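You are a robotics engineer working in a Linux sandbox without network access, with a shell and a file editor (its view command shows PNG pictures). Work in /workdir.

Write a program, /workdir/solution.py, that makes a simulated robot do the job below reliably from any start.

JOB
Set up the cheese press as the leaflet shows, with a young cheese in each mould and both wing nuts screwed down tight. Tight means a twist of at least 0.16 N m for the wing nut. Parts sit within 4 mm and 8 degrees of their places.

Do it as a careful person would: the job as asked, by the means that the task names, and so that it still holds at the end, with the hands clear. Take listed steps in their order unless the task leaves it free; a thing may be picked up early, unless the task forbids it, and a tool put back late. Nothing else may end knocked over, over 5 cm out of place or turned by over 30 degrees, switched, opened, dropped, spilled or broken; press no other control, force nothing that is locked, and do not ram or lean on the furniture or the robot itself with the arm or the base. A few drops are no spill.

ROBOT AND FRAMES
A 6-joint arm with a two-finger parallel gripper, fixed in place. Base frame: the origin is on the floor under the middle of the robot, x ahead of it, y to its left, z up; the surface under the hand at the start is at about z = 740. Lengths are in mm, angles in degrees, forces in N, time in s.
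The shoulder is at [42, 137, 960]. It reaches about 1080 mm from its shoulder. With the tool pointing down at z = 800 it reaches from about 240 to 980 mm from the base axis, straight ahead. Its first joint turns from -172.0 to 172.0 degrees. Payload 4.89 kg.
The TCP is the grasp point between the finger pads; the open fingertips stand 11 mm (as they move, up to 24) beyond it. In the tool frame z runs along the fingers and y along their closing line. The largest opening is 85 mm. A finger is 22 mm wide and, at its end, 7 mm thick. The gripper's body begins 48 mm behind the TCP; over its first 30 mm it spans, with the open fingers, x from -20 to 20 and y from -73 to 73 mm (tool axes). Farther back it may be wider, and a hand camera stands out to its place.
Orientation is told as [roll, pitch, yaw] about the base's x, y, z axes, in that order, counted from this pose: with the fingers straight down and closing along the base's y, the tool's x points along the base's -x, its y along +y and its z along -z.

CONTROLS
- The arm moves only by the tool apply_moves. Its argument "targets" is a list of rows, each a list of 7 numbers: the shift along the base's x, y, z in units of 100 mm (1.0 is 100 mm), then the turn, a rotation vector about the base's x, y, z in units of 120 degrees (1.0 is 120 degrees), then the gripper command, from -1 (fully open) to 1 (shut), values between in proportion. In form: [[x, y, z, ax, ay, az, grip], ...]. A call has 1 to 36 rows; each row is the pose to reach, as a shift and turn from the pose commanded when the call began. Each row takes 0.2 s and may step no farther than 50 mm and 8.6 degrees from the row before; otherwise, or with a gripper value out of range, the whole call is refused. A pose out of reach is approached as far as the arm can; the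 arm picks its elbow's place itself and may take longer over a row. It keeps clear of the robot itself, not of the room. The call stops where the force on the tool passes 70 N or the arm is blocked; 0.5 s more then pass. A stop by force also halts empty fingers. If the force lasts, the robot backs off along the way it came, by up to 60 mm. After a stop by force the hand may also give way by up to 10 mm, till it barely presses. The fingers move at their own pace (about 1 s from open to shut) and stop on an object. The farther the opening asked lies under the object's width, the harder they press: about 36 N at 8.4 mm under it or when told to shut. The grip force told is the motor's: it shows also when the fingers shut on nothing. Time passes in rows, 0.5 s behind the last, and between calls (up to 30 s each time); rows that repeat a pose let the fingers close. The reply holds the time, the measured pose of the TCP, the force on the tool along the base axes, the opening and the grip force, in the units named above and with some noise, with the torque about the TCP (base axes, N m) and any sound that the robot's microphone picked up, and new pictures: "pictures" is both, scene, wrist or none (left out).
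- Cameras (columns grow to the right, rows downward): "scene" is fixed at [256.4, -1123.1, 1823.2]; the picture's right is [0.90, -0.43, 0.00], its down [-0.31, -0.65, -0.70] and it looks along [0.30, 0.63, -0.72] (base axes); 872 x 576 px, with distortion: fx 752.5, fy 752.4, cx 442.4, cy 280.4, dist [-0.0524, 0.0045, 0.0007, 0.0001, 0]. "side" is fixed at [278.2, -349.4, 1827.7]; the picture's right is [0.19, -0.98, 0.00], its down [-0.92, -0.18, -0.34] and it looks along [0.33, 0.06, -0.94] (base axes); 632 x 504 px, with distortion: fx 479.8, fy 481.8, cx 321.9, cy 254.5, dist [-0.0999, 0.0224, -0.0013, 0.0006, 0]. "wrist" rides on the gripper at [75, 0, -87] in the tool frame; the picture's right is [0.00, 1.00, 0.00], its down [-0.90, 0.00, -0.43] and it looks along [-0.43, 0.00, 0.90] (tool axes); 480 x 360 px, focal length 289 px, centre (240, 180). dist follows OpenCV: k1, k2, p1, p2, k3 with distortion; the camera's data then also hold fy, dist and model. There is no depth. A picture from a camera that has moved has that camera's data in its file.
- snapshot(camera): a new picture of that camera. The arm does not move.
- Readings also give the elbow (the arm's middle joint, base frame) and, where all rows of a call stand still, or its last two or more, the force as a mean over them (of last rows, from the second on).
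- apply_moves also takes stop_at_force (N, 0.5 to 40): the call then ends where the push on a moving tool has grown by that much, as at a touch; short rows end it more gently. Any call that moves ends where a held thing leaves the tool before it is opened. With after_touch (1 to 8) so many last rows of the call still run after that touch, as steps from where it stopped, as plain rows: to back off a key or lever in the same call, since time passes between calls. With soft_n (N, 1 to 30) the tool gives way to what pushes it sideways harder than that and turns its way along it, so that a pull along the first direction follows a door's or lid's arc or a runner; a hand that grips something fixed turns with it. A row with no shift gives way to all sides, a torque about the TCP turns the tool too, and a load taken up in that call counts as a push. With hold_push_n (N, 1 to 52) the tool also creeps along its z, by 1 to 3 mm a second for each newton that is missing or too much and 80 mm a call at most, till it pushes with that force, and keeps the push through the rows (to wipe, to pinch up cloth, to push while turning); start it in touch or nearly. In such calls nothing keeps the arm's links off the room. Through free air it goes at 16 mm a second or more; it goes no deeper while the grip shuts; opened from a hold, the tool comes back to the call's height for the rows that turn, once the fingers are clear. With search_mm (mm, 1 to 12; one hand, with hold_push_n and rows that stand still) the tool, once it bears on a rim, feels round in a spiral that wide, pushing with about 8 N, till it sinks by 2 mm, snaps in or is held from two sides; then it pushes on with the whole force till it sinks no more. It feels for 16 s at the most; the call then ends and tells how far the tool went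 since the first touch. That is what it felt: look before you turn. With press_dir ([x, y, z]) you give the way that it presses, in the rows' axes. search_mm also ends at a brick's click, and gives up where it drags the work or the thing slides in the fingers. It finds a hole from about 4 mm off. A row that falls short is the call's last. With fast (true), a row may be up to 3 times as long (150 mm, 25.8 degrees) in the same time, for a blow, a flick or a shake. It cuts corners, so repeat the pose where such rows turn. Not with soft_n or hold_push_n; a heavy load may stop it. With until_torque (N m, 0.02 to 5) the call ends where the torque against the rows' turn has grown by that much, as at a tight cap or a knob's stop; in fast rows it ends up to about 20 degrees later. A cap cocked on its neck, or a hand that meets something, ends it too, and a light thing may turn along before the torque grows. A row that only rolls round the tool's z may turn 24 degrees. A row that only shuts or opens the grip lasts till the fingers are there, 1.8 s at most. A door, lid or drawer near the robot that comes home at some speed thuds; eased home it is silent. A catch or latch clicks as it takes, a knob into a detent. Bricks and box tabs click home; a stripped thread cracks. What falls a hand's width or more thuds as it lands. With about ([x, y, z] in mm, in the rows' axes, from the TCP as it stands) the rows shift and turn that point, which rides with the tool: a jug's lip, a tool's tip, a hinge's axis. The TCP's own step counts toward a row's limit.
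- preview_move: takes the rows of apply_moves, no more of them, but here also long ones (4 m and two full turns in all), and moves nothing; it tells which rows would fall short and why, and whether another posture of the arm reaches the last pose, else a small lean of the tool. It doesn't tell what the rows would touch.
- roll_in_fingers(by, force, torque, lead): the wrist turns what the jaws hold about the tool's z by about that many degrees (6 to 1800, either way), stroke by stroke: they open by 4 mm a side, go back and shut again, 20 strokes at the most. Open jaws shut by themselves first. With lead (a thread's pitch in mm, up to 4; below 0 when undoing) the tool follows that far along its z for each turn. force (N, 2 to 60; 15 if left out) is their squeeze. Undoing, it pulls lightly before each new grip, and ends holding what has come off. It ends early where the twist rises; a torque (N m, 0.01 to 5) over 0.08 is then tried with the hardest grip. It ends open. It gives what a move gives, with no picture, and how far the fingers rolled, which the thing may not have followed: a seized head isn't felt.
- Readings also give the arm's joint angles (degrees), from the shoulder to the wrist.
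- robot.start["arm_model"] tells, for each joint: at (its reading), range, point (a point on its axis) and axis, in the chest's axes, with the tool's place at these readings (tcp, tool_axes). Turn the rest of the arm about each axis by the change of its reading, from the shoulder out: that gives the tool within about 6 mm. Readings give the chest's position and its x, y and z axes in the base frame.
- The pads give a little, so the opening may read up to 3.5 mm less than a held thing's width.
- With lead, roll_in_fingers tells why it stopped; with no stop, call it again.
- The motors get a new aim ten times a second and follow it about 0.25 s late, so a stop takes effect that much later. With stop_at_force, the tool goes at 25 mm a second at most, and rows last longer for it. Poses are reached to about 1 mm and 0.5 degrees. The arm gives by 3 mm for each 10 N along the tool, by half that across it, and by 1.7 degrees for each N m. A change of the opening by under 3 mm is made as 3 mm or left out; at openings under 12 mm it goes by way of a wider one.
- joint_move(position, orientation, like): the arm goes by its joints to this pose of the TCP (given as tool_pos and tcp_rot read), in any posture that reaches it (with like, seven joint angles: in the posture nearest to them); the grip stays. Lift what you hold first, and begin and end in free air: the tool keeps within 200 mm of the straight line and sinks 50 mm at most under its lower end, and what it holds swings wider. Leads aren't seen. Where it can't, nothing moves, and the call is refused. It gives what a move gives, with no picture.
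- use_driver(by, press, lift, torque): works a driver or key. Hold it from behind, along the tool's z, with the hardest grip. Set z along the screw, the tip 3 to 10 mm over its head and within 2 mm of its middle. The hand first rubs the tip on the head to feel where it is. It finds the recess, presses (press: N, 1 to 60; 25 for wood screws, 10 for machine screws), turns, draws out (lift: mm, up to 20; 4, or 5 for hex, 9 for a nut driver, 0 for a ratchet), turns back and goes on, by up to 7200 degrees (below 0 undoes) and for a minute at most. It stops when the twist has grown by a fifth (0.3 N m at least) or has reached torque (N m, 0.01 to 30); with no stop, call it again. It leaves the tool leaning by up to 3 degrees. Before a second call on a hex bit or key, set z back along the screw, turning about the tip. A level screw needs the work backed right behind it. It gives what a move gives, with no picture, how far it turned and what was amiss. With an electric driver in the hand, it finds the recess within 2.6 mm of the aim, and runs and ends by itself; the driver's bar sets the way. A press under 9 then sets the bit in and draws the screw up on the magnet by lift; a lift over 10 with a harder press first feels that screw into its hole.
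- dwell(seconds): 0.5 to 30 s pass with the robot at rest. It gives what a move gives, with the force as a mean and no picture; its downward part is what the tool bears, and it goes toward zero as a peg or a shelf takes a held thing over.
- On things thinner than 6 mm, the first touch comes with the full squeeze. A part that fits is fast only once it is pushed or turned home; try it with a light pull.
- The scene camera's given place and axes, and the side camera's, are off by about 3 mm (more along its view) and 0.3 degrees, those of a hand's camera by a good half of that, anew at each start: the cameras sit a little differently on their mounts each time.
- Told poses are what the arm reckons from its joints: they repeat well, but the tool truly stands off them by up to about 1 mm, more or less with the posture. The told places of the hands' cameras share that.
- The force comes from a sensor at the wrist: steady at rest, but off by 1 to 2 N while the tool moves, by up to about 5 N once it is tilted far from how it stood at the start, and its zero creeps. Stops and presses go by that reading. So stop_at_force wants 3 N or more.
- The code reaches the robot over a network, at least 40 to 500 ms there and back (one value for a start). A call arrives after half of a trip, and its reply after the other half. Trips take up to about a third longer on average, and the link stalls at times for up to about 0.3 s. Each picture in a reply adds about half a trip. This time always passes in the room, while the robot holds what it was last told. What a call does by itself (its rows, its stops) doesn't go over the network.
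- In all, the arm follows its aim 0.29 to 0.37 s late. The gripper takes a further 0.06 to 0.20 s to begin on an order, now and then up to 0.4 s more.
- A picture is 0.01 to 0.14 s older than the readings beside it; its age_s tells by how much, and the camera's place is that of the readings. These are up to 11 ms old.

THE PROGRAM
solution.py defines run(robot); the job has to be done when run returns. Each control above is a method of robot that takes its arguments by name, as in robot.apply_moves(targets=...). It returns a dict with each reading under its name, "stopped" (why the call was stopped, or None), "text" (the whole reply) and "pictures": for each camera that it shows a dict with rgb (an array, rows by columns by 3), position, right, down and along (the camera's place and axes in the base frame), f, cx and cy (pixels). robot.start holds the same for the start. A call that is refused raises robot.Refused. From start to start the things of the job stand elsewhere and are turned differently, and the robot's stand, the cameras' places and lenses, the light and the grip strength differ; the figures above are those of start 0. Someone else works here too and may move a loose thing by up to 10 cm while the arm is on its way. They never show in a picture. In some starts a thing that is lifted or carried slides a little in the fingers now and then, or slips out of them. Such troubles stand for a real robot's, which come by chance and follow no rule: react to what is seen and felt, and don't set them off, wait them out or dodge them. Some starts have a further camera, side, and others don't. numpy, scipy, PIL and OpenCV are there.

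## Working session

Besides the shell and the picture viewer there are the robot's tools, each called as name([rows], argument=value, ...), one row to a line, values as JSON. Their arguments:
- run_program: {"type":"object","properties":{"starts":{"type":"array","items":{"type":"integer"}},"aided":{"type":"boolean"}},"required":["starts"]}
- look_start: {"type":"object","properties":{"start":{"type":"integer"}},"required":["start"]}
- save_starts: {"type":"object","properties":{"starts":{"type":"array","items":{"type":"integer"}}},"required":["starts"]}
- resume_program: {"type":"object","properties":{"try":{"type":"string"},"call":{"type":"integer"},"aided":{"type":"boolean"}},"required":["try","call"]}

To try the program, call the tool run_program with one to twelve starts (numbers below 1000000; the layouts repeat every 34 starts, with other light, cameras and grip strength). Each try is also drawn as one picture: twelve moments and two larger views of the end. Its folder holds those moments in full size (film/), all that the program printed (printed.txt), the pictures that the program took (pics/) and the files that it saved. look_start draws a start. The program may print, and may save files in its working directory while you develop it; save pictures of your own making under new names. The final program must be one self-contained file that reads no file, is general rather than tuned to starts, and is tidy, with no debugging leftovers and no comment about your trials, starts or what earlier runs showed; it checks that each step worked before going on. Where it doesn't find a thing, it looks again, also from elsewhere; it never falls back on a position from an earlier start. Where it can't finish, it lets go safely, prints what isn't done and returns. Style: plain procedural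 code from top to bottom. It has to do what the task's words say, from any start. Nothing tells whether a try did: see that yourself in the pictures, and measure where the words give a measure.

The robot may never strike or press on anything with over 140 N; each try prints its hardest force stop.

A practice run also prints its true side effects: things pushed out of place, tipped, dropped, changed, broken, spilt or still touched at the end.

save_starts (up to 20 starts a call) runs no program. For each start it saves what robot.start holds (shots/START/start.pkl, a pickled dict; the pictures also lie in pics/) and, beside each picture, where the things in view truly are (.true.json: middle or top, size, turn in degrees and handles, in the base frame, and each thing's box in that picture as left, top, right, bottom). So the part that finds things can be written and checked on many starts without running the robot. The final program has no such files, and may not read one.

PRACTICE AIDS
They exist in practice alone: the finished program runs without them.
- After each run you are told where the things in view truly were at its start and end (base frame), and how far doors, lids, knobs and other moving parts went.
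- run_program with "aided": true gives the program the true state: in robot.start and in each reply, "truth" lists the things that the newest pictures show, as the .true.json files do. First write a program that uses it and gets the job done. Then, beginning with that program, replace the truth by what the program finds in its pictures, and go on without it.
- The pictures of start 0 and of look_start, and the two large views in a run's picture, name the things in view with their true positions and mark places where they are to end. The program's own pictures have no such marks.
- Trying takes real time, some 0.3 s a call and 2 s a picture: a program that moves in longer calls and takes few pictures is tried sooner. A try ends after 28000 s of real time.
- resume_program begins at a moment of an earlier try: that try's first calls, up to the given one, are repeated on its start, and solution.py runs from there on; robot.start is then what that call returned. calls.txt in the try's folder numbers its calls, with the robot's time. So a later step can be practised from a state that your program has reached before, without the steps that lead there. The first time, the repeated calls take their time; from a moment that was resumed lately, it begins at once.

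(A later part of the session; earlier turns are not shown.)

```bash
cd /workdir && cat solution.py && cat dev/base.py dev/e4.py dev/e5.py dev/e6.py && cat dev/t1.py dev/t6.py dev/t7.py dev/t8.py dev/reach.py
```

```text
import numpy as np, cv2, pickle
from scipy.spatial.transform import Rotation as Rot
R0=np.diag([-1.,1.,-1.])
def rpy(r,p,y): return Rot.from_euler('xyz',[r,p,y],degrees=True).as_matrix()@R0
class A: pass
S=A()
def note(r):
    S.last=r; S.p=np.array(r['tool_pos'],float); S.R=rpy(*r['tcp_rot']); return r
def init(robot):
    S.robot=robot; note(robot.start); S.g=-1.0; S.n=0
def gcmd(w): return float(np.clip(1-2*w/85.,-1,1))
def rows_to(p,R,g,step=40,ang=7,p0=None,Rs=None):
    d=np.array(p,float)-S.p; rv=Rot.from_matrix(R@S.R.T).as_rotvec(degrees=True)
    n=int(max(1,np.ceil(np.linalg.norm(d)/step),np.ceil(np.linalg.norm(rv)/ang)))
    return [list(d*k/n/100)+list(rv*k/n/120)+[g] for k in range(1,n+1)]
def go(p,R=None,w=None,step=40,ang=7,hold=1,**kw):
    R=S.R if R is None else R
    if w is not None: S.g=gcmd(w)
    while True:
        rows=rows_to(p,R,S.g,step,ang)
        if len(rows)+hold<=36:
            return note(S.robot.apply_moves(targets=rows+[rows[-1]]*hold,**kw))
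        r=note(S.robot.apply_moves(targets=rows[:30],**{k:v for k,v in kw.items() if k!='pictures'}))
        if r['stopped']: return r
def snap(name,cam='wrist'):
    r=S.robot.snapshot(camera=cam)
    d=dict(r['pictures'][cam]); d['tool_pos']=S.p.copy(); d['R']=S.R.copy(); d['opening']=S.last['opening']; d['truth']=r.get('truth')
    pickle.dump(d,open(f'x_{name}.pkl','wb')); cv2.imwrite(f'x_{name}.png',d['rgb'][:,:,::-1]); return d
def things(robot,name): return [t for t in robot.start['truth'] if t['name']==name]
def tip(w): return float(np.interp(w,[0,19,36,44,55,70.6,85.3],[24.3,24.6,23.2,22.2,20.5,16.6,11.3]))
def err(p,R): return np.array(p)-S.p, Rot.from_matrix(R@S.R.T).as_rotvec(degrees=True)
def exact(p,R,tag=''):
    go(p,R)
    for i in range(5):
        d,a=err(p,R)
        if np.abs(d[:2]).max()<.35 and np.abs(a).max()<.35: break
        go(p,R)
def say(t):
    r=S.last; print(t,r['time_s'],r['tool_pos'],r['tcp_rot'],'F',r['contact_force'],'T',r['torque'],'w',r['opening'],r['finger_force'],(r['stopped'] or '')[:60],r.get('sound',''),flush=True)
def grip(w):
    S.g=gcmd(w); note(S.robot.apply_moves(targets=[[0]*6+[S.g]]*3)); say(f' grip {w}')
def turn_to(p,yaw):
    y=S.last['tcp_rot'][2]
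    if abs(yaw-y)>150: go((S.p+p)/2,rpy(0,0,(y+yaw)/2))
    go(p,rpy(0,0,yaw))
def rise(z): go([S.p[0],S.p[1],z])
def down(z,f=4):
    go([S.p[0],S.p[1],z],step=3,hold=0,stop_at_force=f); say(' down')
def run(robot):
    init(robot)
    sl=[t for t in robot.start['truth'] if 'slate' in t['name']][0]; c=np.array(sl['centre'],float); y0=c[1]
    pickle.dump(robot.start,open('x_start.pkl','wb'))
    go([S.p[0],S.p[1],1130])
    k=0
    for x,ys in((420,(-290,0,290)),(680,(270,0,-270))):
        for y in ys:
            p=np.array([x,y0+y,1130.]); r=np.hypot(p[0]-60,p[1]); p[:2]=[60,0]+(p[:2]-[60,0])*min(1,785/r)
            go(p,rpy(0,0,0),step=49); snap(f's{k}'); k+=1
    for k,y in enumerate((-80,0,80)):
        R=rpy(0,0,y); go(np.r_[c[:2],1000]+R[:,0]*25,R,step=49,ang=8.4); snap(f'c{k}')
    grip(0)
import numpy as np, cv2, pickle
from scipy.spatial.transform import Rotation as Rot
R0=np.diag([-1.,1.,-1.])
def rpy(r,p,y): return Rot.from_euler('xyz',[r,p,y],degrees=True).as_matrix()@R0
class A: pass
S=A()
def note(r):
    S.last=r; S.p=np.array(r['tool_pos'],float); S.R=rpy(*r['tcp_rot']); return r
def init(robot):
    S.robot=robot; note(robot.start); S.g=-1.0; S.n=0
def gcmd(w): return float(np.clip(1-2*w/85.,-1,1))
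def rows_to(p,R,g,step=40,ang=7,p0=None,Rs=None):
    d=np.array(p,float)-S.p; rv=Rot.from_matrix(R@S.R.T).as_rotvec(degrees=True)
    n=int(max(1,np.ceil(np.linalg.norm(d)/step),np.ceil(np.linalg.norm(rv)/ang)))
    return [list(d*k/n/100)+list(rv*k/n/120)+[g] for k in range(1,n+1)]
def go(p,R=None,w=None,step=40,ang=7,hold=1,**kw):
    R=S.R if R is None else R
    if w is not None: S.g=gcmd(w)
    while True:
        rows=rows_to(p,R,S.g,step,ang)
        if len(rows)+hold<=36:
            return note(S.robot.apply_moves(targets=rows+[rows[-1]]*hold,**kw))
        r=note(S.robot.apply_moves(targets=rows[:30],**{k:v for k,v in kw.items() if k!='pictures'}))
        if r['stopped']: return r
def snap(name,cam='wrist'):
    r=S.robot.snapshot(camera=cam)
    d=dict(r['pictures'][cam]); d['tool_pos']=S.p.copy(); d['R']=S.R.copy(); d['opening']=S.last['opening']; d['truth']=r.get('truth')
    pickle.dump(d,open(f'x_{name}.pkl','wb')); cv2.imwrite(f'x_{name}.png',d['rgb'][:,:,::-1]); return d
def things(robot,name): return [t for t in robot.start['truth'] if t['name']==name]
def tip(w): return float(np.interp(w,[0,19,36,44,55,70.6,85.3],[24.3,24.6,23.2,22.2,20.5,16.6,11.3]))
def err(p,R): return np.array(p)-S.p, Rot.from_matrix(R@S.R.T).as_rotvec(degrees=True)
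def exact(p,R,tag=''):
    go(p,R)
    for i in range(5):
        d,a=err(p,R)
        if np.abs(d[:2]).max()<.35 and np.abs(a).max()<.35: break
        go(p,R)
def say(t):
    r=S.last; print(t,r['time_s'],r['tool_pos'],r['tcp_rot'],'F',r['contact_force'],'T',r['torque'],'w',r['opening'],r['finger_force'],(r['stopped'] or '')[:60],r.get('sound',''),flush=True)
def grip(w):
    S.g=gcmd(w); note(S.robot.apply_moves(targets=[[0]*6+[S.g]]*3)); say(f' grip {w}')
def turn_to(p,yaw):
    y=S.last['tcp_rot'][2]
    if abs(yaw-y)>150: go((S.p+p)/2,rpy(0,0,(y+yaw)/2))
    go(p,rpy(0,0,yaw))
def rise(z): go([S.p[0],S.p[1],z])
def down(z,f=4):
    go([S.p[0],S.p[1],z],step=3,hold=0,stop_at_force=f); say(' down')
OFF=np.array([.42,-.72])
def P(x,y): return np.array([x,y])-OFF
def U(y): return np.array([np.cos(np.radians(y)),np.sin(np.radians(y))])
def pick(name,c,yaw,z,wo,wg,H=960):
    rise(H); turn_to(np.r_[c,H],yaw); go(np.r_[c,z+45],w=wo); exact(np.r_[c,z+25],rpy(0,0,yaw)); down(z); 
    for w in wg: grip(w)
    rise(z+30); rise(H)
def place(name,c,yaw,z,above,wo,H=960,over=3):
    turn_to(np.r_[c,H],yaw); go(np.r_[c,z+above+15]); exact(np.r_[c,z+above],rpy(0,0,yaw),name); snap(name+'_over'); down(z-over); print(' want',z); grip(wo); rise(z+above+20); snap(name+'_left')
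def run(robot):
    init(robot)
    sc=P(581.9,-173.9); sy=-97.05; u=U(sy); v=U(sy+90)
    S.g=gcmd(60)
    for w in (49.5,55,49,55,48.5,55,48,55,47,55,48.8): grip(w)
    rise(1000); place('cheese1',sc+45*u,sy,841.5+tip(52),28,62,1000,over=0)
    z=780-17+tip(52)
    pick('cheese-1',P(596.9,-595.9),0,z,70,[49],1000); place('cheese-1',sc-45*u,sy+180,841.5+tip(52),28,62,1000,over=0)
    z=796-20+tip(28)
    for c,s in((P(463.17,139.14),1),(P(432.9,-317.9),-1)):
        y=sy if s>0 else sy+180
        pick(f'foll{s}',c,0,z,50,[0],1020); place(f'foll{s}',sc+45*s*u,y,z+74,34,38,1020,over=5)
    z=743+tip(36)
    pick('bar',P(741.77,-269.13),-104.69,z,60,[0],990); place('bar',sc,sy,z+130,66,50,990,over=5)
    z=772-18+tip(20)
    for c,s in((P(421.9,-122.9),1),(P(631.9,-418.85),-1)):
        pick(f'spring{s}',c,0,z,45,[14],1000); place(f'spring{s}',sc+116*s*u,sy+90,z+146,50,32,1000,over=5)
    rise(1000)
    yaw=-19.56; n=np.r_[U(yaw-90),0]; sp=np.r_[U(yaw),0]; o=np.r_[P(760.13,-45.81),749.6]; w=o+n*18
    def tilt(body,deg,y):
        z=-np.sin(np.radians(deg))*body-np.cos(np.radians(deg))*np.array([0,0,1.]); return np.array([np.cross(y,z),y,z]).T
    R=tilt(n,30,sp); print('cam side',R[:,0])
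    R=tilt(n,30,-sp) if R[2,0]>0 else R
    p=w-R[:,2]*(tip(44)-5)-R[:,0]*4
    print('low corner',(p+R[:,2]*tip(44)+R[:,0]*11)[2])
    go(np.r_[p[:2],1000],R,w=60); go(p+[0,0,50]); exact(p+[0,0,20],R); snap('nut_pre'); down(p[2]); grip(0); snap('nut_grip'); rise(p[2]+30); snap('nut_up')
    M=np.linalg.inv(np.r_[np.c_[R,p],[[0,0,0,1]]])@np.r_[np.c_[np.array([sp,np.cross(n,sp),n]).T,o],[[0,0,0,1]]]
    rise(1000); best=None
    for a in range(0,360,10):
        N=np.eye(4); N[:3,:3]=Rot.from_euler('z',a,degrees=True).as_matrix(); N[:3,3]=[640,180,740]; G=N@np.linalg.inv(M)
        d=Rot.from_matrix(G[:3,:3]@R.T).magnitude()
        if best is None or d<best[0]: best=(d,a,G)
    G=best[2]; print(best)
    go(np.r_[G[:2,3],1000]); go(S.p,G[:3,:3]); go(G[:3,3]+[0,0,30]); exact(G[:3,3]+[0,0,10],G[:3,:3]); snap('nut_over'); down(G[2,3]-2,3); grip(60); snap('nut_left'); rise(G[2,3]+60)
    go([640,180,880],rpy(0,0,0))
    for y in(-90,0,90):
        R=rpy(0,0,y); go(np.array([640,180,800])-R[:,0]*20,R,hold=2); snap(f'nutup_{y}')
    rise(900)
    def rel(rows,**k): return note(robot.apply_moves(targets=[[x/100 for x in r[:3]]+[x/120 for x in r[3:]]+[S.g] for r in rows],**k))
    c=S.p.copy()
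    for tag,d,k in (('big',20,{}),('1',1,{}),('.6',.6,{}),('.3',.3,{}),('0',0,{}),('guard',5,dict(stop_at_force=4))):
        E=[]
        for i in range(8):
            dd=np.array([0,0,d*(1 if i%2 or d<.5 else -1),0,0,0.]); rel([dd],**k); c+=dd[:3]; E.append(np.r_[S.p-c,np.array(S.last['tcp_rot'])-[0,0,90]])
        print(tag,np.round(E,1).tolist())
    rise(1000); say('end')
def U(y): return np.array([np.cos(np.radians(y)),np.sin(np.radians(y))])
def rel(rows,**k): return note(S.robot.apply_moves(targets=[[x/100 for x in r[:3]]+[x/120 for x in r[3:]]+[S.g] for r in rows],**k))
def spin(a,n,dz=0,hold=0,**k): return rel([[0,0,dz*i/n,0,0,a*i/n] for i in list(range(1,n+1))+[n]*hold],**k)
def run(robot):
    init(robot); S.g=gcmd(60)
    c=np.array([639.98-.42,178.29+.72]); R=rpy(0,0,-20.75+90)
    go(np.r_[c,800],R); exact(np.r_[c,785],R); down(771.2); grip(0); snap('g'); rise(1000)
    c=np.array([567.2,-288.3]); R=rpy(0,0,110)
    go(np.r_[c,1000],R); exact(np.r_[c,968],R); snap('over'); down(950,3); snap('on')
    for i in range(6):
        r=spin(-50,5,hold_push_n=3); say('push turn')
    print(r['text']); snap('turned')
    z=S.p[2]; rel([[0,0,1,0,0,0],[0,0,2,0,0,0],[0,0,2,0,0,0],[0,0,2,0,0,0]]); say('pull'); rel([[0,0,-2,0,0,0]]*2); say('back')
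    grip(54); snap('open'); spin(180,9); say('returned'); grip(0)
    for i in range(2):
        r=spin(-180,9,hold_push_n=3); say('stroke'); grip(54); spin(180,9); grip(0)
    r=note(robot.roll_in_fingers(by=360,force=15,lead=1.25,torque=0.25)); print(r['text']); snap('roll')
def U(y): return np.array([np.cos(np.radians(y)),np.sin(np.radians(y))])
def rel(rows,**k): return note(S.robot.apply_moves(targets=[[x/100 for x in r[:3]]+[x/120 for x in r[3:]]+[S.g] for r in rows],**k))
def spin(a,n,dz=0,hold=0,**k): return rel([[0,0,dz*i/n,0,0,a*i/n] for i in list(range(1,n+1))+[n]*hold],**k)
def run(robot):
    init(robot); S.g=gcmd(60)
    c=np.array([639.98-.42,178.29+.72]); R=rpy(0,0,-20.75+90)
    go(np.r_[c,800],R); exact(np.r_[c,785],R); down(771.2); grip(0); rise(1000)
    c=np.array([567.2,-288.3]); R=rpy(0,0,110)
    go(np.r_[c,1000],R); exact(np.r_[c,968],R); down(950,3)
    spin(-200,10,hold_push_n=3); say('first'); rel([[0,0,2,0,0,0]]*3); say('pull'); rel([[0,0,-2,0,0,0]])
    def back(a):
        go_=gcmd(53); S.g=1.0
        rows=[[0,0,0,0,0,0,go_]]+[[0,0,0,0,0,a*i/8/120,go_] for i in range(1,9)]+[[0,0,0,0,0,a/120,go_]]*2+[[0,0,0,0,0,a/120,1]]
        note(robot.apply_moves(targets=rows)); say(' back')
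    for i in range(20):
        back(180)
        r=spin(-180,9,dz=-.7,until_torque=0.12); say(f'stroke {i}')
        if r['stopped']: break
    print(r['text']); snap('seat')
    for i in range(14):
        if S.last['joint angles'][6]>160: back(180)
        r=spin(-4,1,hold=2); say('more')
        if r['stopped'] or r['torque'][2]>0.9: break
    print(r['text']); grip(54); rise(1000); snap('end')
from lib import *
for s in map(int,sys.argv[1:]):
    reset(); V=survey_views(s); T,m=fitted(s)
    for v in V: tone(v)
    world.wood=np.median([v.wood for v in V],0)
    for v in V: v.tone=None
    out=f'start {s}'; t=time.time()
    for sh,n in((SLATE,1),(LEAFLET,1),(TRAY,1),(BAR,1),(MOULD,2),(FOLLOWER,2),(CHEESE,2),(SPRING,2),(NUT,2)):
        F=detect(sh,V,np.array([700,100]),800,sh.rests[:1],n); out+=f' |{sh.name[:4]}'+(' MISS' if len(F)<n else '')
        for i,p in enumerate(F):
            q=min([q for q in T if q.shape is sh] or [p],key=lambda q:length(middle(q)-middle(p)))
            d=length(middle(p)-middle(q)); out+=f' {"+" if i>=n else ""}{p.score[0]*100:.0f}/{p.score[1]*100:.0f}'+(f' d={d:.0f}' if d>4 and i<n else '')
            if sh is LEAFLET: out+=f' {p.p[:2].round()} {heading(p.R[:,0]):.0f}'
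            elif not sh.round and i<n and angle_between(p.R[:,2],q.R[:,2])+abs((heading(p.R[:,0])-heading(q.R[:,0])+90)%180-90)>5: out+=' YAW'
        world.parts+=F[:n]
        if sh is SLATE and F: world.mount=m
    print(out,f'{time.time()-t:.0f}s',flush=True)
sheet([draw(v,world.parts) for v in V[2:]],2)
from lib import *
from sol import *
reset(); world.shoulder=np.array([60,0,960.]); world.aim=pose([500,0,1000],hand_turn(0))
for n in (0,9,12):
    s=pickle.load(open(f'/workdir/shots/{n}/start.pkl','rb')); t=pose(s['tool_pos'],hand_turn(0)); st=stance(t); a=arm_at(st); print(np.degrees(st[3:]),a.bend,s['joint angles'],a.balls[0,0],s['elbow'],abs(a.R[0]-t.R).max())
t=pose([700,100,800],hand_turn(70,-40)); print(abs(arm_at(stance(t)).R[0]-t.R).max(), t.R)
for n in range(34):
    T=truth(n); world.parts=tparts([t for t in T if 'leaf' not in t['name']])
    L=[t for t in T if 'leaf' in t['name']]
    if L: world.parts.append(make_part(LEAFLET,*L[0]['centre'][:2],L[0]['yaw']+90))
    world.wall=1250; sl=world.parts[0]; o=f'{n} {"L" if L else "-"} rods {[int(length((sl.p+sl.R@[a*116,0,0]-world.shoulder)[:2])) for a in SIDES]}'; t=time.time()
    for p in world.parts:
        if p.shape in(SLATE,LEAFLET) or plain_grip(p): continue
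        g=righting_grip(p) if p.shape is NUT else None; k='R'
        if g is None: g=fetching_grip(p); k='F'
        o+=f' | {p.shape.name[-3:]} {length((p.p-world.shoulder)[:2]):.0f} '+(f'{k}{g.tilt} c{g.cost:.0f} gap {clearance(stance(g.tool),hand_balls(g.opening),others(p))[0]:.0f} b{arm_at(stance(g.tool)).bend[0]:.0f}' if g else 'NONE')
    print(o,f'{time.time()-t:.1f}s')
from lib import *
reset(); world.shoulder=np.array([60,0,960.]); world.aim=pose([500,0,1000],hand_turn(0)); world.wall=1250
def why(g,p):
    st=stance(g.tool); b=hand_balls(g.opening); a=arm_at(st)
    c=np.vstack([a.balls[0],g.tool.p+b[:,:3]@g.tool.R.T]); r=np.r_[a.radii,b[:,3]]; best=((c[:,2]-740-r+15*(r<8)).min(),'table',(c[:,2]-740-r+15*(r<8)).argmin())
    for o in others(p):
        for k,s in enumerate(o.shape.solids):
            d=(((c-o.p)@o.R)@s.hull[:,:3].T+s.hull[:,3]).max(1)-r; best=min(best,(d.min(),f'{o.shape.name}{k}',d.argmin()))
    return f'{best[0]:.0f} {best[1]} ball{best[2]} bend {a.bend[0]:.0f} tilt {g.tilt} yaw-az {(heading(-g.tool.R[:,0])-heading(p.p-world.shoulder)+180)%360-180:.0f} c{g.cost:.0f}'
for n,sh in((1,FOLLOWER),(13,SPRING),(22,FOLLOWER),(30,MOULD),(11,MOULD),(31,FOLLOWER),(18,FOLLOWER),(18,BAR),(29,BAR),(6,BAR),(8,BAR),(12,BAR),(16,BAR),(26,BAR)):
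    world.parts=tparts([t for t in truth(n) if 'leaf' not in t['name']]); p=max([q for q in world.parts if q.shape is sh],key=lambda q:length((q.p-world.shoulder)[:2]))
    G=list(grips(p,range(-80,46,4))); S=np.array([stance(g.tool) for g in G]); a=arm_at(S); idx=np.where(a.reached)[0]
    print(n,sh.name,p.p[:2],f'{heading(p.R[:,0]):.0f}' if sh is BAR else '','slate',world.parts[0].p[:2],len(idx))
    if len(idx):
        c=clearance(S[idx],hand_balls(G[0].opening),others(p))
        for i in idx[np.argsort(-c)[:2]]: print('    ',why(G[i],p))
        if sh is BAR:
            for g in grips(p,[0]):
                if g.cost==0: print('     plain',why(g,p))
exec(open('t7.py').read().split('for n,sh in')[0])
for n,sh in((1,FOLLOWER),(13,SPRING),(22,FOLLOWER),(30,MOULD),(11,MOULD),(18,FOLLOWER)):
    world.parts=tparts([t for t in truth(n) if 'leaf' not in t['name']]); p=max([q for q in world.parts if q.shape is sh],key=lambda q:length((q.p-world.shoulder)[:2]))
    print(n,sh.name); world.parts=[world.parts[0],p]
    _,_,((pt,_,w,_),)=GRIPS[sh.name]
    for depth in(7,3,0,-5):
        G=[]
        for yaw,tilt in product(heading(p.p-world.shoulder)+np.arange(120,241,2),range(-74,-28,2)):
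            R=hand_turn(yaw,tilt); G.append(Record(tool=pose(p.p+pt+3*Z-R[:,2]*(fingertip(w)-depth),R),opening=w+12,tilt=tilt,cost=0))
        S=np.array([stance(g.tool) for g in G]); idx=np.where(arm_at(S).reached)[0]; c=clearance(S[idx],hand_balls(w+12),others(p))
        print('   ',depth,len(idx),(c>3).sum(),why(G[idx[c.argmax()]],p))
import json, numpy as np, cv2
def truth(s):
    out=[]
    for c in ('scene','side','wrist'):
        for t in json.load(open(f'/workdir/shots/{s}/pics/000_{c}.true.json'))['things']:
            if not any(o['name']==t['name'] and o['centre']==t['centre'] for o in out): out.append(t)
    return out
if __name__=='__main__':
  tiles=[]
  for s in range(34):
    T=truth(s); far=[]
    im=np.full((330,270,3),255,np.uint8); y0=[t for t in T if 'slate' in t['name']][0]['centre'][1]
    P=lambda x,y:(int((x-280)*.33),int(165-(y-y0)*.33))
    cv2.circle(im,P(60,0),int(915*.33),(0,0,255),1)
    for t in T:
        r=np.hypot(t['centre'][0]-60,t['centre'][1])
        if r>880 and 'leaf' not in t['name']: far.append(f"{t['name'].split()[-1]} {r:.0f}"+(f" yaw-az {(t['yaw']-np.degrees(np.arctan2(t['centre'][1],t['centre'][0]-60))+180)%360-180:.0f}" if 'nut' in t['name'] else ''))
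        if t['tilt'] not in (0,90) or (t['tilt']==90)!=('nut' in t['name']): far.append('TILT '+str(t))
        col={'slate':(0,0,0),'tray':(150,150,150),'mould':(255,0,0),'cheese':(0,200,200),'follower':(0,140,255),'spring':(255,0,255),'bar':(0,60,150),'nut':(0,160,0),'leaflet':(200,200,0)}[t['name'].split()[-1]]
        x,y=t['centre'][:2]
        if t['size'][0]==t['size'][1]: cv2.circle(im,P(x,y),int(t['size'][0]/2*.33),col,-1)
        else:
            a=np.radians(t['yaw']);u=np.array([np.cos(a),np.sin(a)]);v=np.array([-u[1],u[0]])
            cv2.fillPoly(im,[np.array([P(*(np.array([x,y])+i*u*t['size'][0]/2+j*v*t['size'][1]/2)) for i,j in((1,1),(1,-1),(-1,-1),(-1,1))])],col)
    sl=[t for t in T if 'slate' in t['name']][0]
    print(s,len(T),sl['centre'][:2],sl['yaw'],far)
    cv2.putText(im,str(s),(5,20),0,.7,(0,0,255),2); cv2.rectangle(im,(0,0),(269,329),(0,0,0)); tiles.append(im)
  tiles.append(tiles[0]*0)
  cv2.imwrite('dev/v.png',np.vstack([np.hstack(tiles[i:i+7]) for i in range(0,35,7)]))
```

View /workdir/start0/pics/000_scene.png

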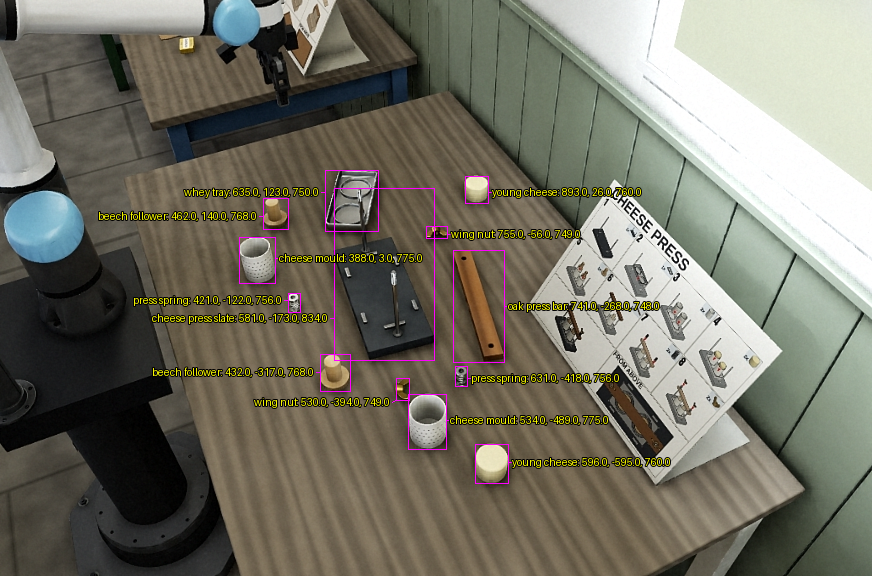

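```bash
cd /workdir && for r in 005 006 007 008; do echo == $r; ls runs/${r}_start0 | head -50 | tr '\n' ' '; echo; tail -n 70 runs/${r}_start0/printed.txt | cut -c1-220 | tail -n 45; done
```

```text
== 005
calls.txt film film.png pics printed.txt solution.py x_bar_grip.pkl x_bar_grip.png x_bar_in.pkl x_bar_in.png x_bar_left.pkl x_bar_left.png x_bar_over.pkl x_bar_over.png x_bar_pre.pkl x_bar_pre.png x_bar_up.pkl x_bar_up.png x_cheese-1_grip.pkl x_cheese-1_grip.png x_cheese-1_in.pkl x_cheese-1_in.png x_cheese-1_left.pkl x_cheese-1_left.png x_cheese-1_over.pkl x_cheese-1_over.png x_cheese-1_pre.pkl x_cheese-1_pre.png x_cheese-1_up.pkl x_cheese-1_up.png x_cheese1_grip.pkl x_cheese1_grip.png x_cheese1_in.pkl x_cheese1_in.png x_cheese1_left.pkl x_cheese1_left.png x_cheese1_over.pkl x_cheese1_over.png x_cheese1_pre.pkl x_cheese1_pre.png x_cheese1_up.pkl x_cheese1_up.png x_foll-1_grip.pkl x_foll-1_grip.png x_foll-1_in.pkl x_foll-1_in.png x_foll-1_left.pkl x_foll-1_left.png x_foll-1_over.pkl x_foll-1_over.png 
  exact spring1 1 [ 0.  -0.1  0.1] [-0.3  0.  -0. ]
  exact spring1 2 [-0.1 -0.2  0.2] [ 0.2 -0.2 -0.1]
  exact spring1 3 [-0.1 -0.2 -0.5] [ 0.   0.3 -0. ]
 over 337.4 [566.5, -288.6, 971.2] [0.2, 0.2, -7.0] F [0.4, -0.1, -0.2] T [0.01, 0.04, 0.01] w 20.2 20.9  
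 down 342.1 [567.4, -288.7, 916.9] [0.1, 0.2, -7.0] F [-0.1, 0.3, 0.2] T [-0.06, -0.03, 0.01] w 20.2 20.3  
 want 921.5176470588235
 grip 32 343.9 [567.4, -288.6, 916.9] [0.1, 0.2, -7.0] F [0.0, 0.2, 0.1] T [-0.04, -0.01, 0.02] w 32.0 0.0  
  exact  0 [-0.3 -0.   0. ] [0.  0.1 0. ]
  exact  1 [-0.4 -0.  -0.2] [-0.2 -0.3  0. ]
  exact  2 [-0.3 -0.  -0.2] [0.  0.1 0. ]
  exact  3 [-0.3 -0.  -0.2] [0.  0.1 0. ]
 down 358.3 [630.7, -418.3, 779.2] [-0.4, 0.1, 0.0] F [0.2, 0.2, 0.4] T [-0.01, 0.02, 0.01] w 44.6 0.0  
 grip 14 360.9 [630.6, -418.3, 779.2] [-0.4, 0.1, 0.0] F [0.1, 0.2, 0.4] T [0.0, -0.01, 0.0] w 18.4 17.1  
 lifted 362.1 [630.5, -418.2, 807.9] [-0.4, 0.2, 0.0] F [0.2, -0.3, -0.4] T [0.04, 0.01, 0.0] w 18.4 17.7  
  exact spring-1 0 [ 0.  -0.6  0.5] [-0.2  0.1 -0.1]
  exact spring-1 1 [0.4 0.3 0.4] [ 0.3 -0.1  0. ]
  exact spring-1 2 [ 0.  -0.5 -0.6] [-0.2  0.1  0. ]
  exact spring-1 3 [0.4 0.2 0.1] [ 0.3 -0.1  0. ]
 over 373.8 [596.2, -58.0, 972.2] [0.2, -0.1, -7.1] F [-0.3, 0.5, -0.3] T [-0.08, -0.06, 0.01] w 18.4 17.0  
 down 375.3 [596.4, -58.1, 965.9] [0.2, -0.1, -7.1] F [0.5, 0.4, 0.1] T [-0.05, 0.05, 0.01] w 18.4 17.7 stopped in row 4: the force on the tool changed by as much a 
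 want 921.5176470588235
 grip 32 377.1 [596.4, -58.1, 966.0] [0.2, -0.1, -7.1] F [0.4, 0.3, 0.3] T [-0.03, 0.05, 0.01] w 32.0 0.0  
cam side [0.28993994 0.8160483  0.5       ]
low corner 737.7698729810778
  exact  0 [ 0.2 -0.  -0.1] [ 0.2  0.1 -0.1]
  exact  1 [ 0.1 -0.1 -0. ] [-0.  -0.4 -0.1]
  exact  2 [-0.5  0.6 -0.1] [-0.3  0.3 -0.1]
  exact  3 [ 0.2  0.1 -0. ] [ 0.2  0.1 -0.1]
 down 392.5 [752.6, -74.5, 770.5] [-0.7, -29.8, 70.5] F [0.6, -0.2, 0.7] T [-0.05, 0.03, 0.06] w 60.1 0.0  
 grip 0 394.9 [752.7, -74.2, 770.3] [-0.9, -29.7, 70.5] F [1.1, -0.5, 0.6] T [0.0, 0.07, 0.1] w 0.0 25.5  
(1.5708110702055582, 340, array([[-1.71010072e-01, -9.39692621e-01, -2.96198133e-01,
         6.44410568e+02],
       [-4.69846310e-01,  3.42020143e-01, -8.13797681e-01,
         1.92117935e+02],
       [ 8.66025404e-01, -7.13921892e-18, -5.00000000e-01,
         7.70064102e+02],
       [ 0.00000000e+00,  0.00000000e+00,  0.00000000e+00,
         1.00000000e+00]]))
  exact  0 [ 0.4  0.2 -0. ] [-0.2 -0.2  0. ]
  exact  1 [ 0.4  0.2 -0.2] [-0.2 -0.2 -0.1]
  exact  2 [-0.6 -0.2 -0. ] [0.5 0.  0.1]
  exact  3 [-0.6 -0.1 -0.1] [ 0.   0.3 -0. ]
 down 413.7 [643.6, 191.6, 768.4] [0.4, 59.9, 70.4] F [0.3, 2.5, -0.8] T [-0.24, 0.06, 0.05] w 0.0 27.0  
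 grip 60 415.8 [643.6, 191.6, 768.3] [0.4, 59.9, 70.4] F [0.5, 2.3, -0.7] T [-0.22, 0.07, 0.03] w 60.5 0.1  
end 434.2 [639.3, 199.8, 1000.0] [0.2, -0.1, 90.1] F [0.4, 0.1, -0.3] T [-0.01, 0.04, 0.02] w 60.5 0.1  
== 006
calls.txt film film.png pics printed.txt solution.py x_bar_left.pkl x_bar_left.png x_bar_over.pkl x_bar_over.png x_cheese-1_left.pkl x_cheese-1_left.png x_cheese-1_over.pkl x_cheese-1_over.png x_cheese1_left.pkl x_cheese1_left.png x_cheese1_over.pkl x_cheese1_over.png x_foll-1_left.pkl x_foll-1_left.png x_foll-1_over.pkl x_foll-1_over.png x_foll1_left.pkl x_foll1_left.png x_foll1_over.pkl x_foll1_over.png x_nut_grip.pkl x_nut_grip.png x_nut_left.pkl x_nut_left.png x_nut_over.pkl x_nut_over.png x_nut_pre.pkl x_nut_pre.png x_nut_up.pkl x_nut_up.png x_nutup_-90.pkl x_nutup_-90.png x_nutup_0.pkl x_nutup_0.png x_nutup_90.pkl x_nutup_90.png x_spring-1_left.pkl x_spring-1_left.png x_spring-1_over.pkl x_spring-1_over.png x_spring1_left.pkl x_spring1_left.png x_spring1_over.pkl x_spring1_over.png 
 grip 0 215.9 [462.6, 139.9, 800.6] [0.0, 0.0, 0.1] F [0.5, 0.1, 0.3] T [0.0, 0.06, 0.01] w 27.7 35.8  
 down 228.7 [576.3, -218.4, 874.4] [-0.2, 0.0, -96.9] F [0.4, 0.1, 0.9] T [-0.02, -0.03, 0.0] w 27.7 35.4 stopped in row 13: the force on the tool changed by as much  
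 want 873.8588235294118
 grip 38 230.4 [575.5, -218.0, 874.6] [-0.2, 0.0, -96.9] F [0.4, -0.3, 0.2] T [0.05, 0.04, 0.0] w 38.5 0.1  
 down 246.0 [433.2, -317.2, 799.7] [-0.2, -0.3, -0.3] F [0.5, 0.1, 0.3] T [-0.02, 0.07, 0.0] w 50.4 0.1  
 grip 0 247.9 [433.2, -317.2, 799.7] [-0.2, -0.2, -0.3] F [0.4, -0.1, 0.6] T [-0.03, 0.04, 0.01] w 27.7 36.0  
 down 266.0 [587.6, -129.1, 873.8] [0.0, -0.1, 83.2] F [0.4, -0.7, 0.6] T [0.1, -0.01, 0.01] w 27.7 35.9 stopped in row 13: the force on the tool changed by as much  
 want 873.8588235294118
 grip 38 267.7 [587.6, -129.1, 873.9] [0.0, -0.1, 83.2] F [0.5, -0.5, 0.1] T [0.09, 0.04, 0.0] w 38.5 0.0  
 down 283.4 [742.0, -268.7, 766.4] [0.0, -0.2, -104.9] F [0.4, -0.1, 0.2] T [0.04, 0.04, -0.01] w 60.5 0.1  
 grip 0 285.4 [741.9, -268.7, 766.4] [0.0, -0.2, -104.6] F [0.2, -0.4, 0.6] T [0.12, 0.02, 0.02] w 36.0 35.9  
 down 302.8 [581.8, -173.2, 896.1] [0.0, -0.2, -97.1] F [-0.1, 0.7, 1.1] T [-0.13, -0.02, -0.01] w 36.0 36.0 stopped in row 24: the force on the tool changed by as much  
 want 896.2
 grip 50 304.3 [581.7, -173.3, 896.1] [0.1, 0.3, -97.1] F [0.1, 0.2, 0.6] T [-0.02, 0.0, -0.01] w 50.0 0.1  
 down 316.4 [421.4, -122.4, 778.5] [-0.1, 0.3, 0.0] F [0.3, -0.1, 0.4] T [0.0, 0.03, 0.0] w 45.4 0.1  
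 grip 14 318.3 [421.4, -122.4, 778.5] [-0.1, 0.3, 0.0] F [0.4, 0.1, 0.7] T [-0.02, 0.04, 0.01] w 20.2 20.9  
 down 330.3 [567.6, -288.4, 920.7] [-0.1, -0.2, -6.9] F [-0.1, -0.7, 2.3] T [0.03, -0.03, 0.0] w 20.2 20.6  
 want 924.5176470588235
 grip 32 331.8 [567.6, -288.6, 919.7] [0.0, 0.3, -6.9] F [0.2, -0.1, 0.5] T [0.01, 0.01, 0.01] w 32.0 0.0  
 down 341.7 [631.2, -418.3, 778.3] [0.1, -0.2, 0.2] F [-0.1, 0.3, 0.4] T [-0.05, -0.03, 0.01] w 44.6 0.0  
 grip 14 343.6 [631.2, -418.3, 778.2] [0.1, -0.2, 0.2] F [0.2, 0.6, 0.3] T [-0.1, 0.0, -0.01] w 18.4 17.4  
 down 356.4 [596.0, -58.1, 920.2] [-0.1, 0.1, -7.4] F [0.4, 1.1, 2.6] T [0.01, 0.01, 0.01] w 18.4 17.7  
 want 924.5176470588235
 grip 32 358.2 [595.6, -58.9, 919.7] [-0.1, 0.1, -7.4] F [0.4, -0.1, 0.3] T [0.02, 0.03, 0.01] w 32.0 0.0  
cam side [0.28993994 0.8160483  0.5       ]
low corner 741.7698729810778
 down 374.9 [752.4, -67.7, 768.4] [-0.2, -30.1, 70.6] F [1.0, -0.1, 0.5] T [-0.04, 0.09, 0.09] w 60.1 0.0  
 grip 0 376.9 [752.4, -67.1, 768.2] [-0.1, -29.9, 70.5] F [1.9, 0.0, 5.5] T [-0.03, -0.01, 0.04] w 43.9 34.9  
(1.5708110702055582, 340, array([[-1.71010072e-01, -9.39692621e-01, -2.96198133e-01,
         6.45778648e+02],
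       [-4.69846310e-01,  3.42020143e-01, -8.13797681e-01,
         1.95876705e+02],
       [ 8.66025404e-01, -7.13921892e-18, -5.00000000e-01,
         7.63135898e+02],
       [ 0.00000000e+00,  0.00000000e+00,  0.00000000e+00,
         1.00000000e+00]]))
 down 392.6 [645.9, 196.1, 764.2] [-0.1, 60.2, 69.9] F [0.3, 2.9, 0.0] T [-0.31, 0.05, 0.1] w 43.9 35.3 stopped in row 5: the force on the tool changed by as much a 
 grip 60 394.3 [645.9, 196.1, 764.2] [-0.1, 60.2, 69.9] F [0.2, 3.0, -0.9] T [-0.28, 0.06, 0.1] w 60.5 0.1  
big [[0.3, 0.1, -0.2, -0.1, 0.0, -0.1], [0.1, 0.1, -0.7, -0.1, 0.0, -0.1], [0.2, 0.1, -0.6, -0.1, 0.0, -0.1], [-0.1, 0.0, 0.1, -0.1, 0.0, -0.1], [0.4, 0.1, -0.3, -0.1, 0.0, -0.1], [0.2, 0.1, -0.2, -0.1, 0.0, -0.1], [0.4,
1 [[0.1, 0.1, 0.0, -0.1, 0.0, -0.1], [0.0, -0.1, -0.1, -0.1, 0.0, -0.1], [0.0, 0.0, 0.1, -0.1, 0.0, -0.1], [0.0, -0.3, 0.0, -0.1, 0.0, -0.1], [-0.1, 0.0, 0.1, -0.1, 0.0, -0.1], [-0.1, 0.1, 0.1, -0.1, 0.0, -0.1], [0.1, 0.
.6 [[0.0, 0.0, -0.3, -0.1, 0.0, -0.1], [0.0, 0.0, -0.2, -0.1, 0.0, -0.1], [0.0, 0.2, -0.6, -0.1, 0.0, -0.1], [0.2, 0.1, 0.1, -0.1, 0.0, -0.1], [0.1, -0.1, -0.3, -0.1, 0.0, -0.1], [0.0, 0.1, 0.1, -0.1, 0.0, -0.1], [0.0, 0
.3 [[0.0, 0.1, -0.5, -0.1, 0.0, -0.1], [0.1, 0.0, 0.0, -0.1, 0.0, -0.1], [0.1, 0.1, -0.6, -0.1, 0.0, -0.1], [0.1, 0.1, -0.9, -0.1, 0.0, -0.1], [0.1, -0.2, 0.0, -0.1, 0.0, -0.1], [0.1, -0.2, -0.4, -0.1, 0.0, -0.1], [0.1, 
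0 [[0.2, 0.0, -0.2, -0.1, 0.0, -0.1], [0.2, -0.1, -0.2, -0.1, 0.0, -0.1], [0.2, -0.1, -0.2, -0.1, 0.0, -0.1], [0.2, 0.0, -0.2, -0.1, 0.0, -0.1], [0.2, 0.0, -0.2, -0.1, 0.0, -0.1], [0.2, -0.1, -0.2, -0.1, 0.0, -0.1], [0.2
guard [[0.2, 0.0, -0.2, -0.1, 0.0, -0.1], [0.0, -0.2, -0.1, -0.1, 0.0, -0.1], [0.4, -0.1, -0.4, -0.1, 0.0, -0.1], [0.3, -0.2, -0.2, -0.1, 0.0, -0.1], [0.2, -0.1, -0.2, -0.1, 0.0, -0.1], [0.1, -0.2, -0.1, -0.1, 0.0, -0.1]
end 458.1 [639.5, 199.6, 1000.4] [-0.1, 0.0, 89.9] F [0.0, 0.0, 0.0] T [0.02, -0.02, 0.02] w 60.5 0.0  
== 007
calls.txt film film.png pics printed.txt solution.py x_g.pkl x_g.png x_on.pkl x_on.png x_open.pkl x_open.png x_over.pkl x_over.png x_roll.pkl x_roll.png x_turned.pkl x_turned.png 
 grip 0 471.0 [639.2, 179.0, 771.3] [-0.2, 0.1, 69.2] F [0.3, 0.0, 0.5] T [0.02, 0.02, 0.03] w 43.9 34.9  
 down 480.7 [567.4, -288.3, 957.7] [0.2, -0.1, 110.1] F [0.4, -0.4, 0.9] T [0.03, -0.01, 0.01] w 43.9 35.4 stopped in row 6: the force on the tool changed by as much a 
push turn 482.6 [567.1, -288.3, 957.5] [0.0, -0.1, 60.2] F [0.1, -0.4, 3.5] T [0.07, 0.07, 0.06] w 43.9 34.9  
push turn 484.3 [567.0, -288.0, 957.3] [0.0, 0.0, 10.2] F [-3.1, 1.2, 1.7] T [0.03, -0.02, 0.06] w 43.9 34.8  
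push turn 486.0 [567.1, -287.8, 957.2] [0.1, 0.0, -40.1] F [-3.1, 1.5, 2.9] T [0.04, 0.04, 0.04] w 43.9 35.3  
push turn 487.7 [567.3, -287.9, 957.0] [0.2, 0.0, -89.8] F [0.1, -0.3, 3.1] T [0.09, 0.02, 0.05] w 43.9 35.0  
push turn 489.4 [567.6, -288.0, 956.8] [0.2, 0.1, -139.8] F [0.0, 0.7, 3.4] T [-0.01, -0.05, 0.06] w 43.9 34.9  
push turn 491.2 [567.7, -288.2, 956.6] [0.1, 0.0, 170.5] F [0.3, -0.4, 1.0] T [0.01, 0.02, 0.05] w 43.9 35.3  
time_s: 491.2
tool_pos: [567.7, -288.2, 956.6]
tcp_rot: [0.1, 0.0, 170.5]
contact_force: [0.3, -0.4, 1.0]
torque: [0.01, 0.02, 0.05]
opening: 43.9
finger_force: 35.3
joint angles: [-42.8, 15.7, 0.0, 100.2, 115.9, 90.1, 146.7]
elbow: [149.0, -72.8, 1369.0]
joints allow a turn about the tool's z of: [20.0, -320.0]
chest position: [0.1, 0.0, 959.9]
chest axes: [[1.0, 0.0, 0.0], [0.0, 1.0, 0.0], [0.0, 0.0, 1.0]]
pull 492.8 [567.7, -288.2, 956.6] [0.1, 0.0, 170.5] F [-0.2, -0.2, -5.5] T [0.0, -0.02, 0.02] w 43.9 34.8  
back 493.9 [567.7, -288.2, 956.6] [0.1, 0.1, 170.5] F [-0.4, 0.6, 0.0] T [-0.03, 0.01, 0.02] w 43.9 35.3  
 grip 54 495.6 [567.7, -288.2, 956.6] [0.1, 0.1, 170.5] F [0.1, 0.2, 0.6] T [-0.02, -0.01, 0.02] w 54.4 0.1  
returned 498.3 [567.7, -288.0, 956.7] [0.0, -0.2, -9.6] F [0.1, -0.1, 0.6] T [0.02, -0.01, 0.01] w 54.4 0.1  
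 grip 0 500.0 [567.7, -288.2, 956.9] [0.0, -0.3, -9.6] F [0.0, 0.0, 3.0] T [0.06, 0.0, 0.0] w 43.9 35.2  
stroke 502.5 [567.0, -287.8, 956.0] [0.1, -0.1, 170.1] F [-3.0, 1.4, 3.4] T [0.07, 0.01, 0.05] w 43.9 35.3  
 grip 54 504.5 [566.9, -287.8, 956.0] [0.1, -0.1, 169.9] F [0.3, -0.4, 0.0] T [0.08, 0.03, 0.01] w 54.4 0.1  
 grip 0 508.9 [567.7, -288.0, 955.5] [-0.3, -0.1, -9.6] F [-0.1, -0.4, 0.2] T [0.06, -0.05, 0.01] w 43.9 35.9  
stroke 511.4 [567.2, -287.9, 954.7] [0.0, 0.1, 170.3] F [-0.2, 0.0, 2.9] T [0.06, 0.05, 0.05] w 43.9 36.0  
 grip 54 513.2 [567.9, -288.3, 953.9] [0.0, 0.1, 170.2] F [-0.1, -0.2, 0.3] T [0.06, -0.03, 0.02] w 54.4 0.0  
 grip 0 517.7 [567.9, -288.0, 954.1] [-0.1, -0.2, -9.5] F [-0.1, -0.2, 0.8] T [0.03, -0.04, 0.02] w 43.9 34.7  
time_s: 538.4
tool_pos: [567.3, -287.9, 953.1]
tcp_rot: [0.2, -0.2, 170.3]
contact_force: [-0.1, 0.4, 0.0]
mean force: [-0.16, 0.09, 0.0]
torque: [-0.05, -0.03, 0.01]
opening: 64.4
finger_force: 0.0
joint angles: [-42.7, 15.9, 0.0, 100.3, 116.2, 90.3, 147.0]
elbow: [150.0, -73.9, 1369.0]
chest position: [0.1, 0.0, 959.9]
chest axes: [[1.0, 0.0, 0.0], [0.0, 1.0, 0.0], [0.0, 0.0, 1.0]]
fingers rolled: 360.0
strokes: 3
== 008
calls.txt film film.png pics printed.txt solution.py x_end.pkl x_end.png x_seat.pkl x_seat.png 
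 back 564.7 [566.9, -287.9, 949.9] [-0.1, 0.1, 90.2] F [-0.2, 0.1, 0.5] T [-0.03, -0.03, 0.02] w 43.9 35.4  
stroke 9 567.2 [567.0, -288.0, 949.3] [0.0, 0.0, -90.1] F [0.0, -0.2, 0.2] T [0.02, 0.0, 0.06] w 43.9 35.5  
 back 572.0 [566.9, -287.8, 949.4] [-0.2, 0.0, 90.1] F [0.1, -0.4, 0.1] T [0.05, 0.0, 0.02] w 43.9 35.3  
stroke 10 574.4 [567.0, -287.8, 948.9] [-0.1, -0.1, -57.9] F [0.0, 0.2, 0.6] T [-0.01, 0.0, -0.12] w 43.9 35.6 stopped in row 9: the torque grew by the amount asked; the c 
time_s: 574.4
tool_pos: [567.0, -287.8, 948.9]
tcp_rot: [-0.1, -0.1, -57.9]
contact_force: [0.0, 0.2, 0.6]
torque: [-0.01, 0.0, -0.12]
opening: 43.9
finger_force: 35.6
joint angles: [-42.8, 16.1, 0.0, 100.9, 117.0, 90.2, 15.1]
elbow: [151.1, -75.0, 1368.0]
joints allow a turn about the tool's z of: [160.0, -180.0]
chest position: [0.1, 0.0, 959.9]
chest axes: [[1.0, 0.0, 0.0], [0.0, 1.0, 0.0], [0.0, 0.0, 1.0]]
stopped in row 9: the torque grew by the amount asked; the commanded pose is now the measured one
more 575.8 [567.0, -287.8, 948.9] [-0.1, -0.1, -60.0] F [0.1, -0.3, 0.3] T [0.02, -0.01, 0.23] w 43.9 35.8  
more 577.1 [567.0, -287.8, 948.9] [-0.1, -0.1, -64.1] F [0.3, -0.7, 0.0] T [0.07, 0.03, 0.27] w 43.9 35.8  
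more 578.4 [567.0, -287.8, 948.9] [0.0, -0.1, -67.9] F [-0.3, -0.3, 0.4] T [-0.01, -0.06, 0.3] w 43.9 35.1  
more 579.8 [567.0, -287.9, 948.8] [0.0, -0.2, -72.1] F [-0.1, -1.0, -0.1] T [0.12, -0.19, 0.28] w 43.9 34.9  
more 581.1 [567.0, -287.9, 948.8] [0.0, -0.2, -75.9] F [0.0, -0.6, 0.1] T [0.08, 0.01, 0.39] w 43.9 34.2  
more 582.4 [567.0, -287.8, 948.8] [0.0, -0.2, -80.0] F [0.0, -0.3, 0.3] T [0.05, 0.0, 0.26] w 43.9 34.2  
more 583.7 [567.0, -287.8, 948.8] [0.0, -0.2, -84.1] F [0.2, -0.2, 0.3] T [0.02, 0.02, 0.12] w 43.6 32.6  
more 585.1 [567.0, -287.8, 948.8] [0.0, -0.2, -88.4] F [0.4, -0.2, 0.3] T [0.04, 0.06, 0.02] w 42.8 30.6  
more 587.0 [567.0, -287.8, 948.8] [0.0, -0.2, -92.9] F [-0.1, -0.1, 0.3] T [0.0, -0.03, -0.1] w 42.1 34.0  
more 588.4 [567.0, -287.8, 948.9] [0.0, -0.2, -96.9] F [0.3, -0.1, 0.2] T [0.04, 0.01, -0.21] w 40.7 30.6  
more 590.4 [567.0, -287.7, 949.2] [0.0, -0.2, -100.6] F [-0.5, -0.5, 0.2] T [0.02, 0.03, -0.01] w 18.4 35.6  
more 591.7 [567.0, -287.6, 949.2] [0.0, -0.1, -104.2] F [0.7, 0.2, 0.5] T [0.01, 0.07, 0.05] w 17.6 36.3  
more 593.0 [567.1, -287.6, 949.2] [0.0, -0.1, -108.3] F [-0.1, -0.3, 0.4] T [0.04, -0.03, 0.07] w 17.6 35.7  
more 594.3 [567.1, -287.6, 949.2] [0.1, -0.1, -112.2] F [0.3, -0.5, 0.1] T [0.1, 0.02, 0.1] w 17.6 35.6  
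time_s: 594.3
tool_pos: [567.1, -287.6, 949.2]
tcp_rot: [0.1, -0.1, -112.2]
contact_force: [0.3, -0.5, 0.1]
mean force: [0.28, -0.57, 0.15]
torque: [0.1, 0.02, 0.1]
opening: 17.6
finger_force: 35.6
joint angles: [-42.8, 16.1, 0.0, 100.9, 117.0, 90.1, 69.4]
elbow: [151.1, -75.0, 1368.0]
joints allow a turn about the tool's z of: [100.0, -240.0]
chest position: [0.1, 0.0, 959.9]
chest axes: [[1.0, 0.0, 0.0], [0.0, 1.0, 0.0], [0.0, 0.0, 1.0]]
 grip 54 596.7 [567.1, -287.6, 949.2] [0.1, -0.1, -112.7] F [0.3, -0.7, 0.2] T [0.12, 0.03, 0.03] w 53.6 0.0  
```

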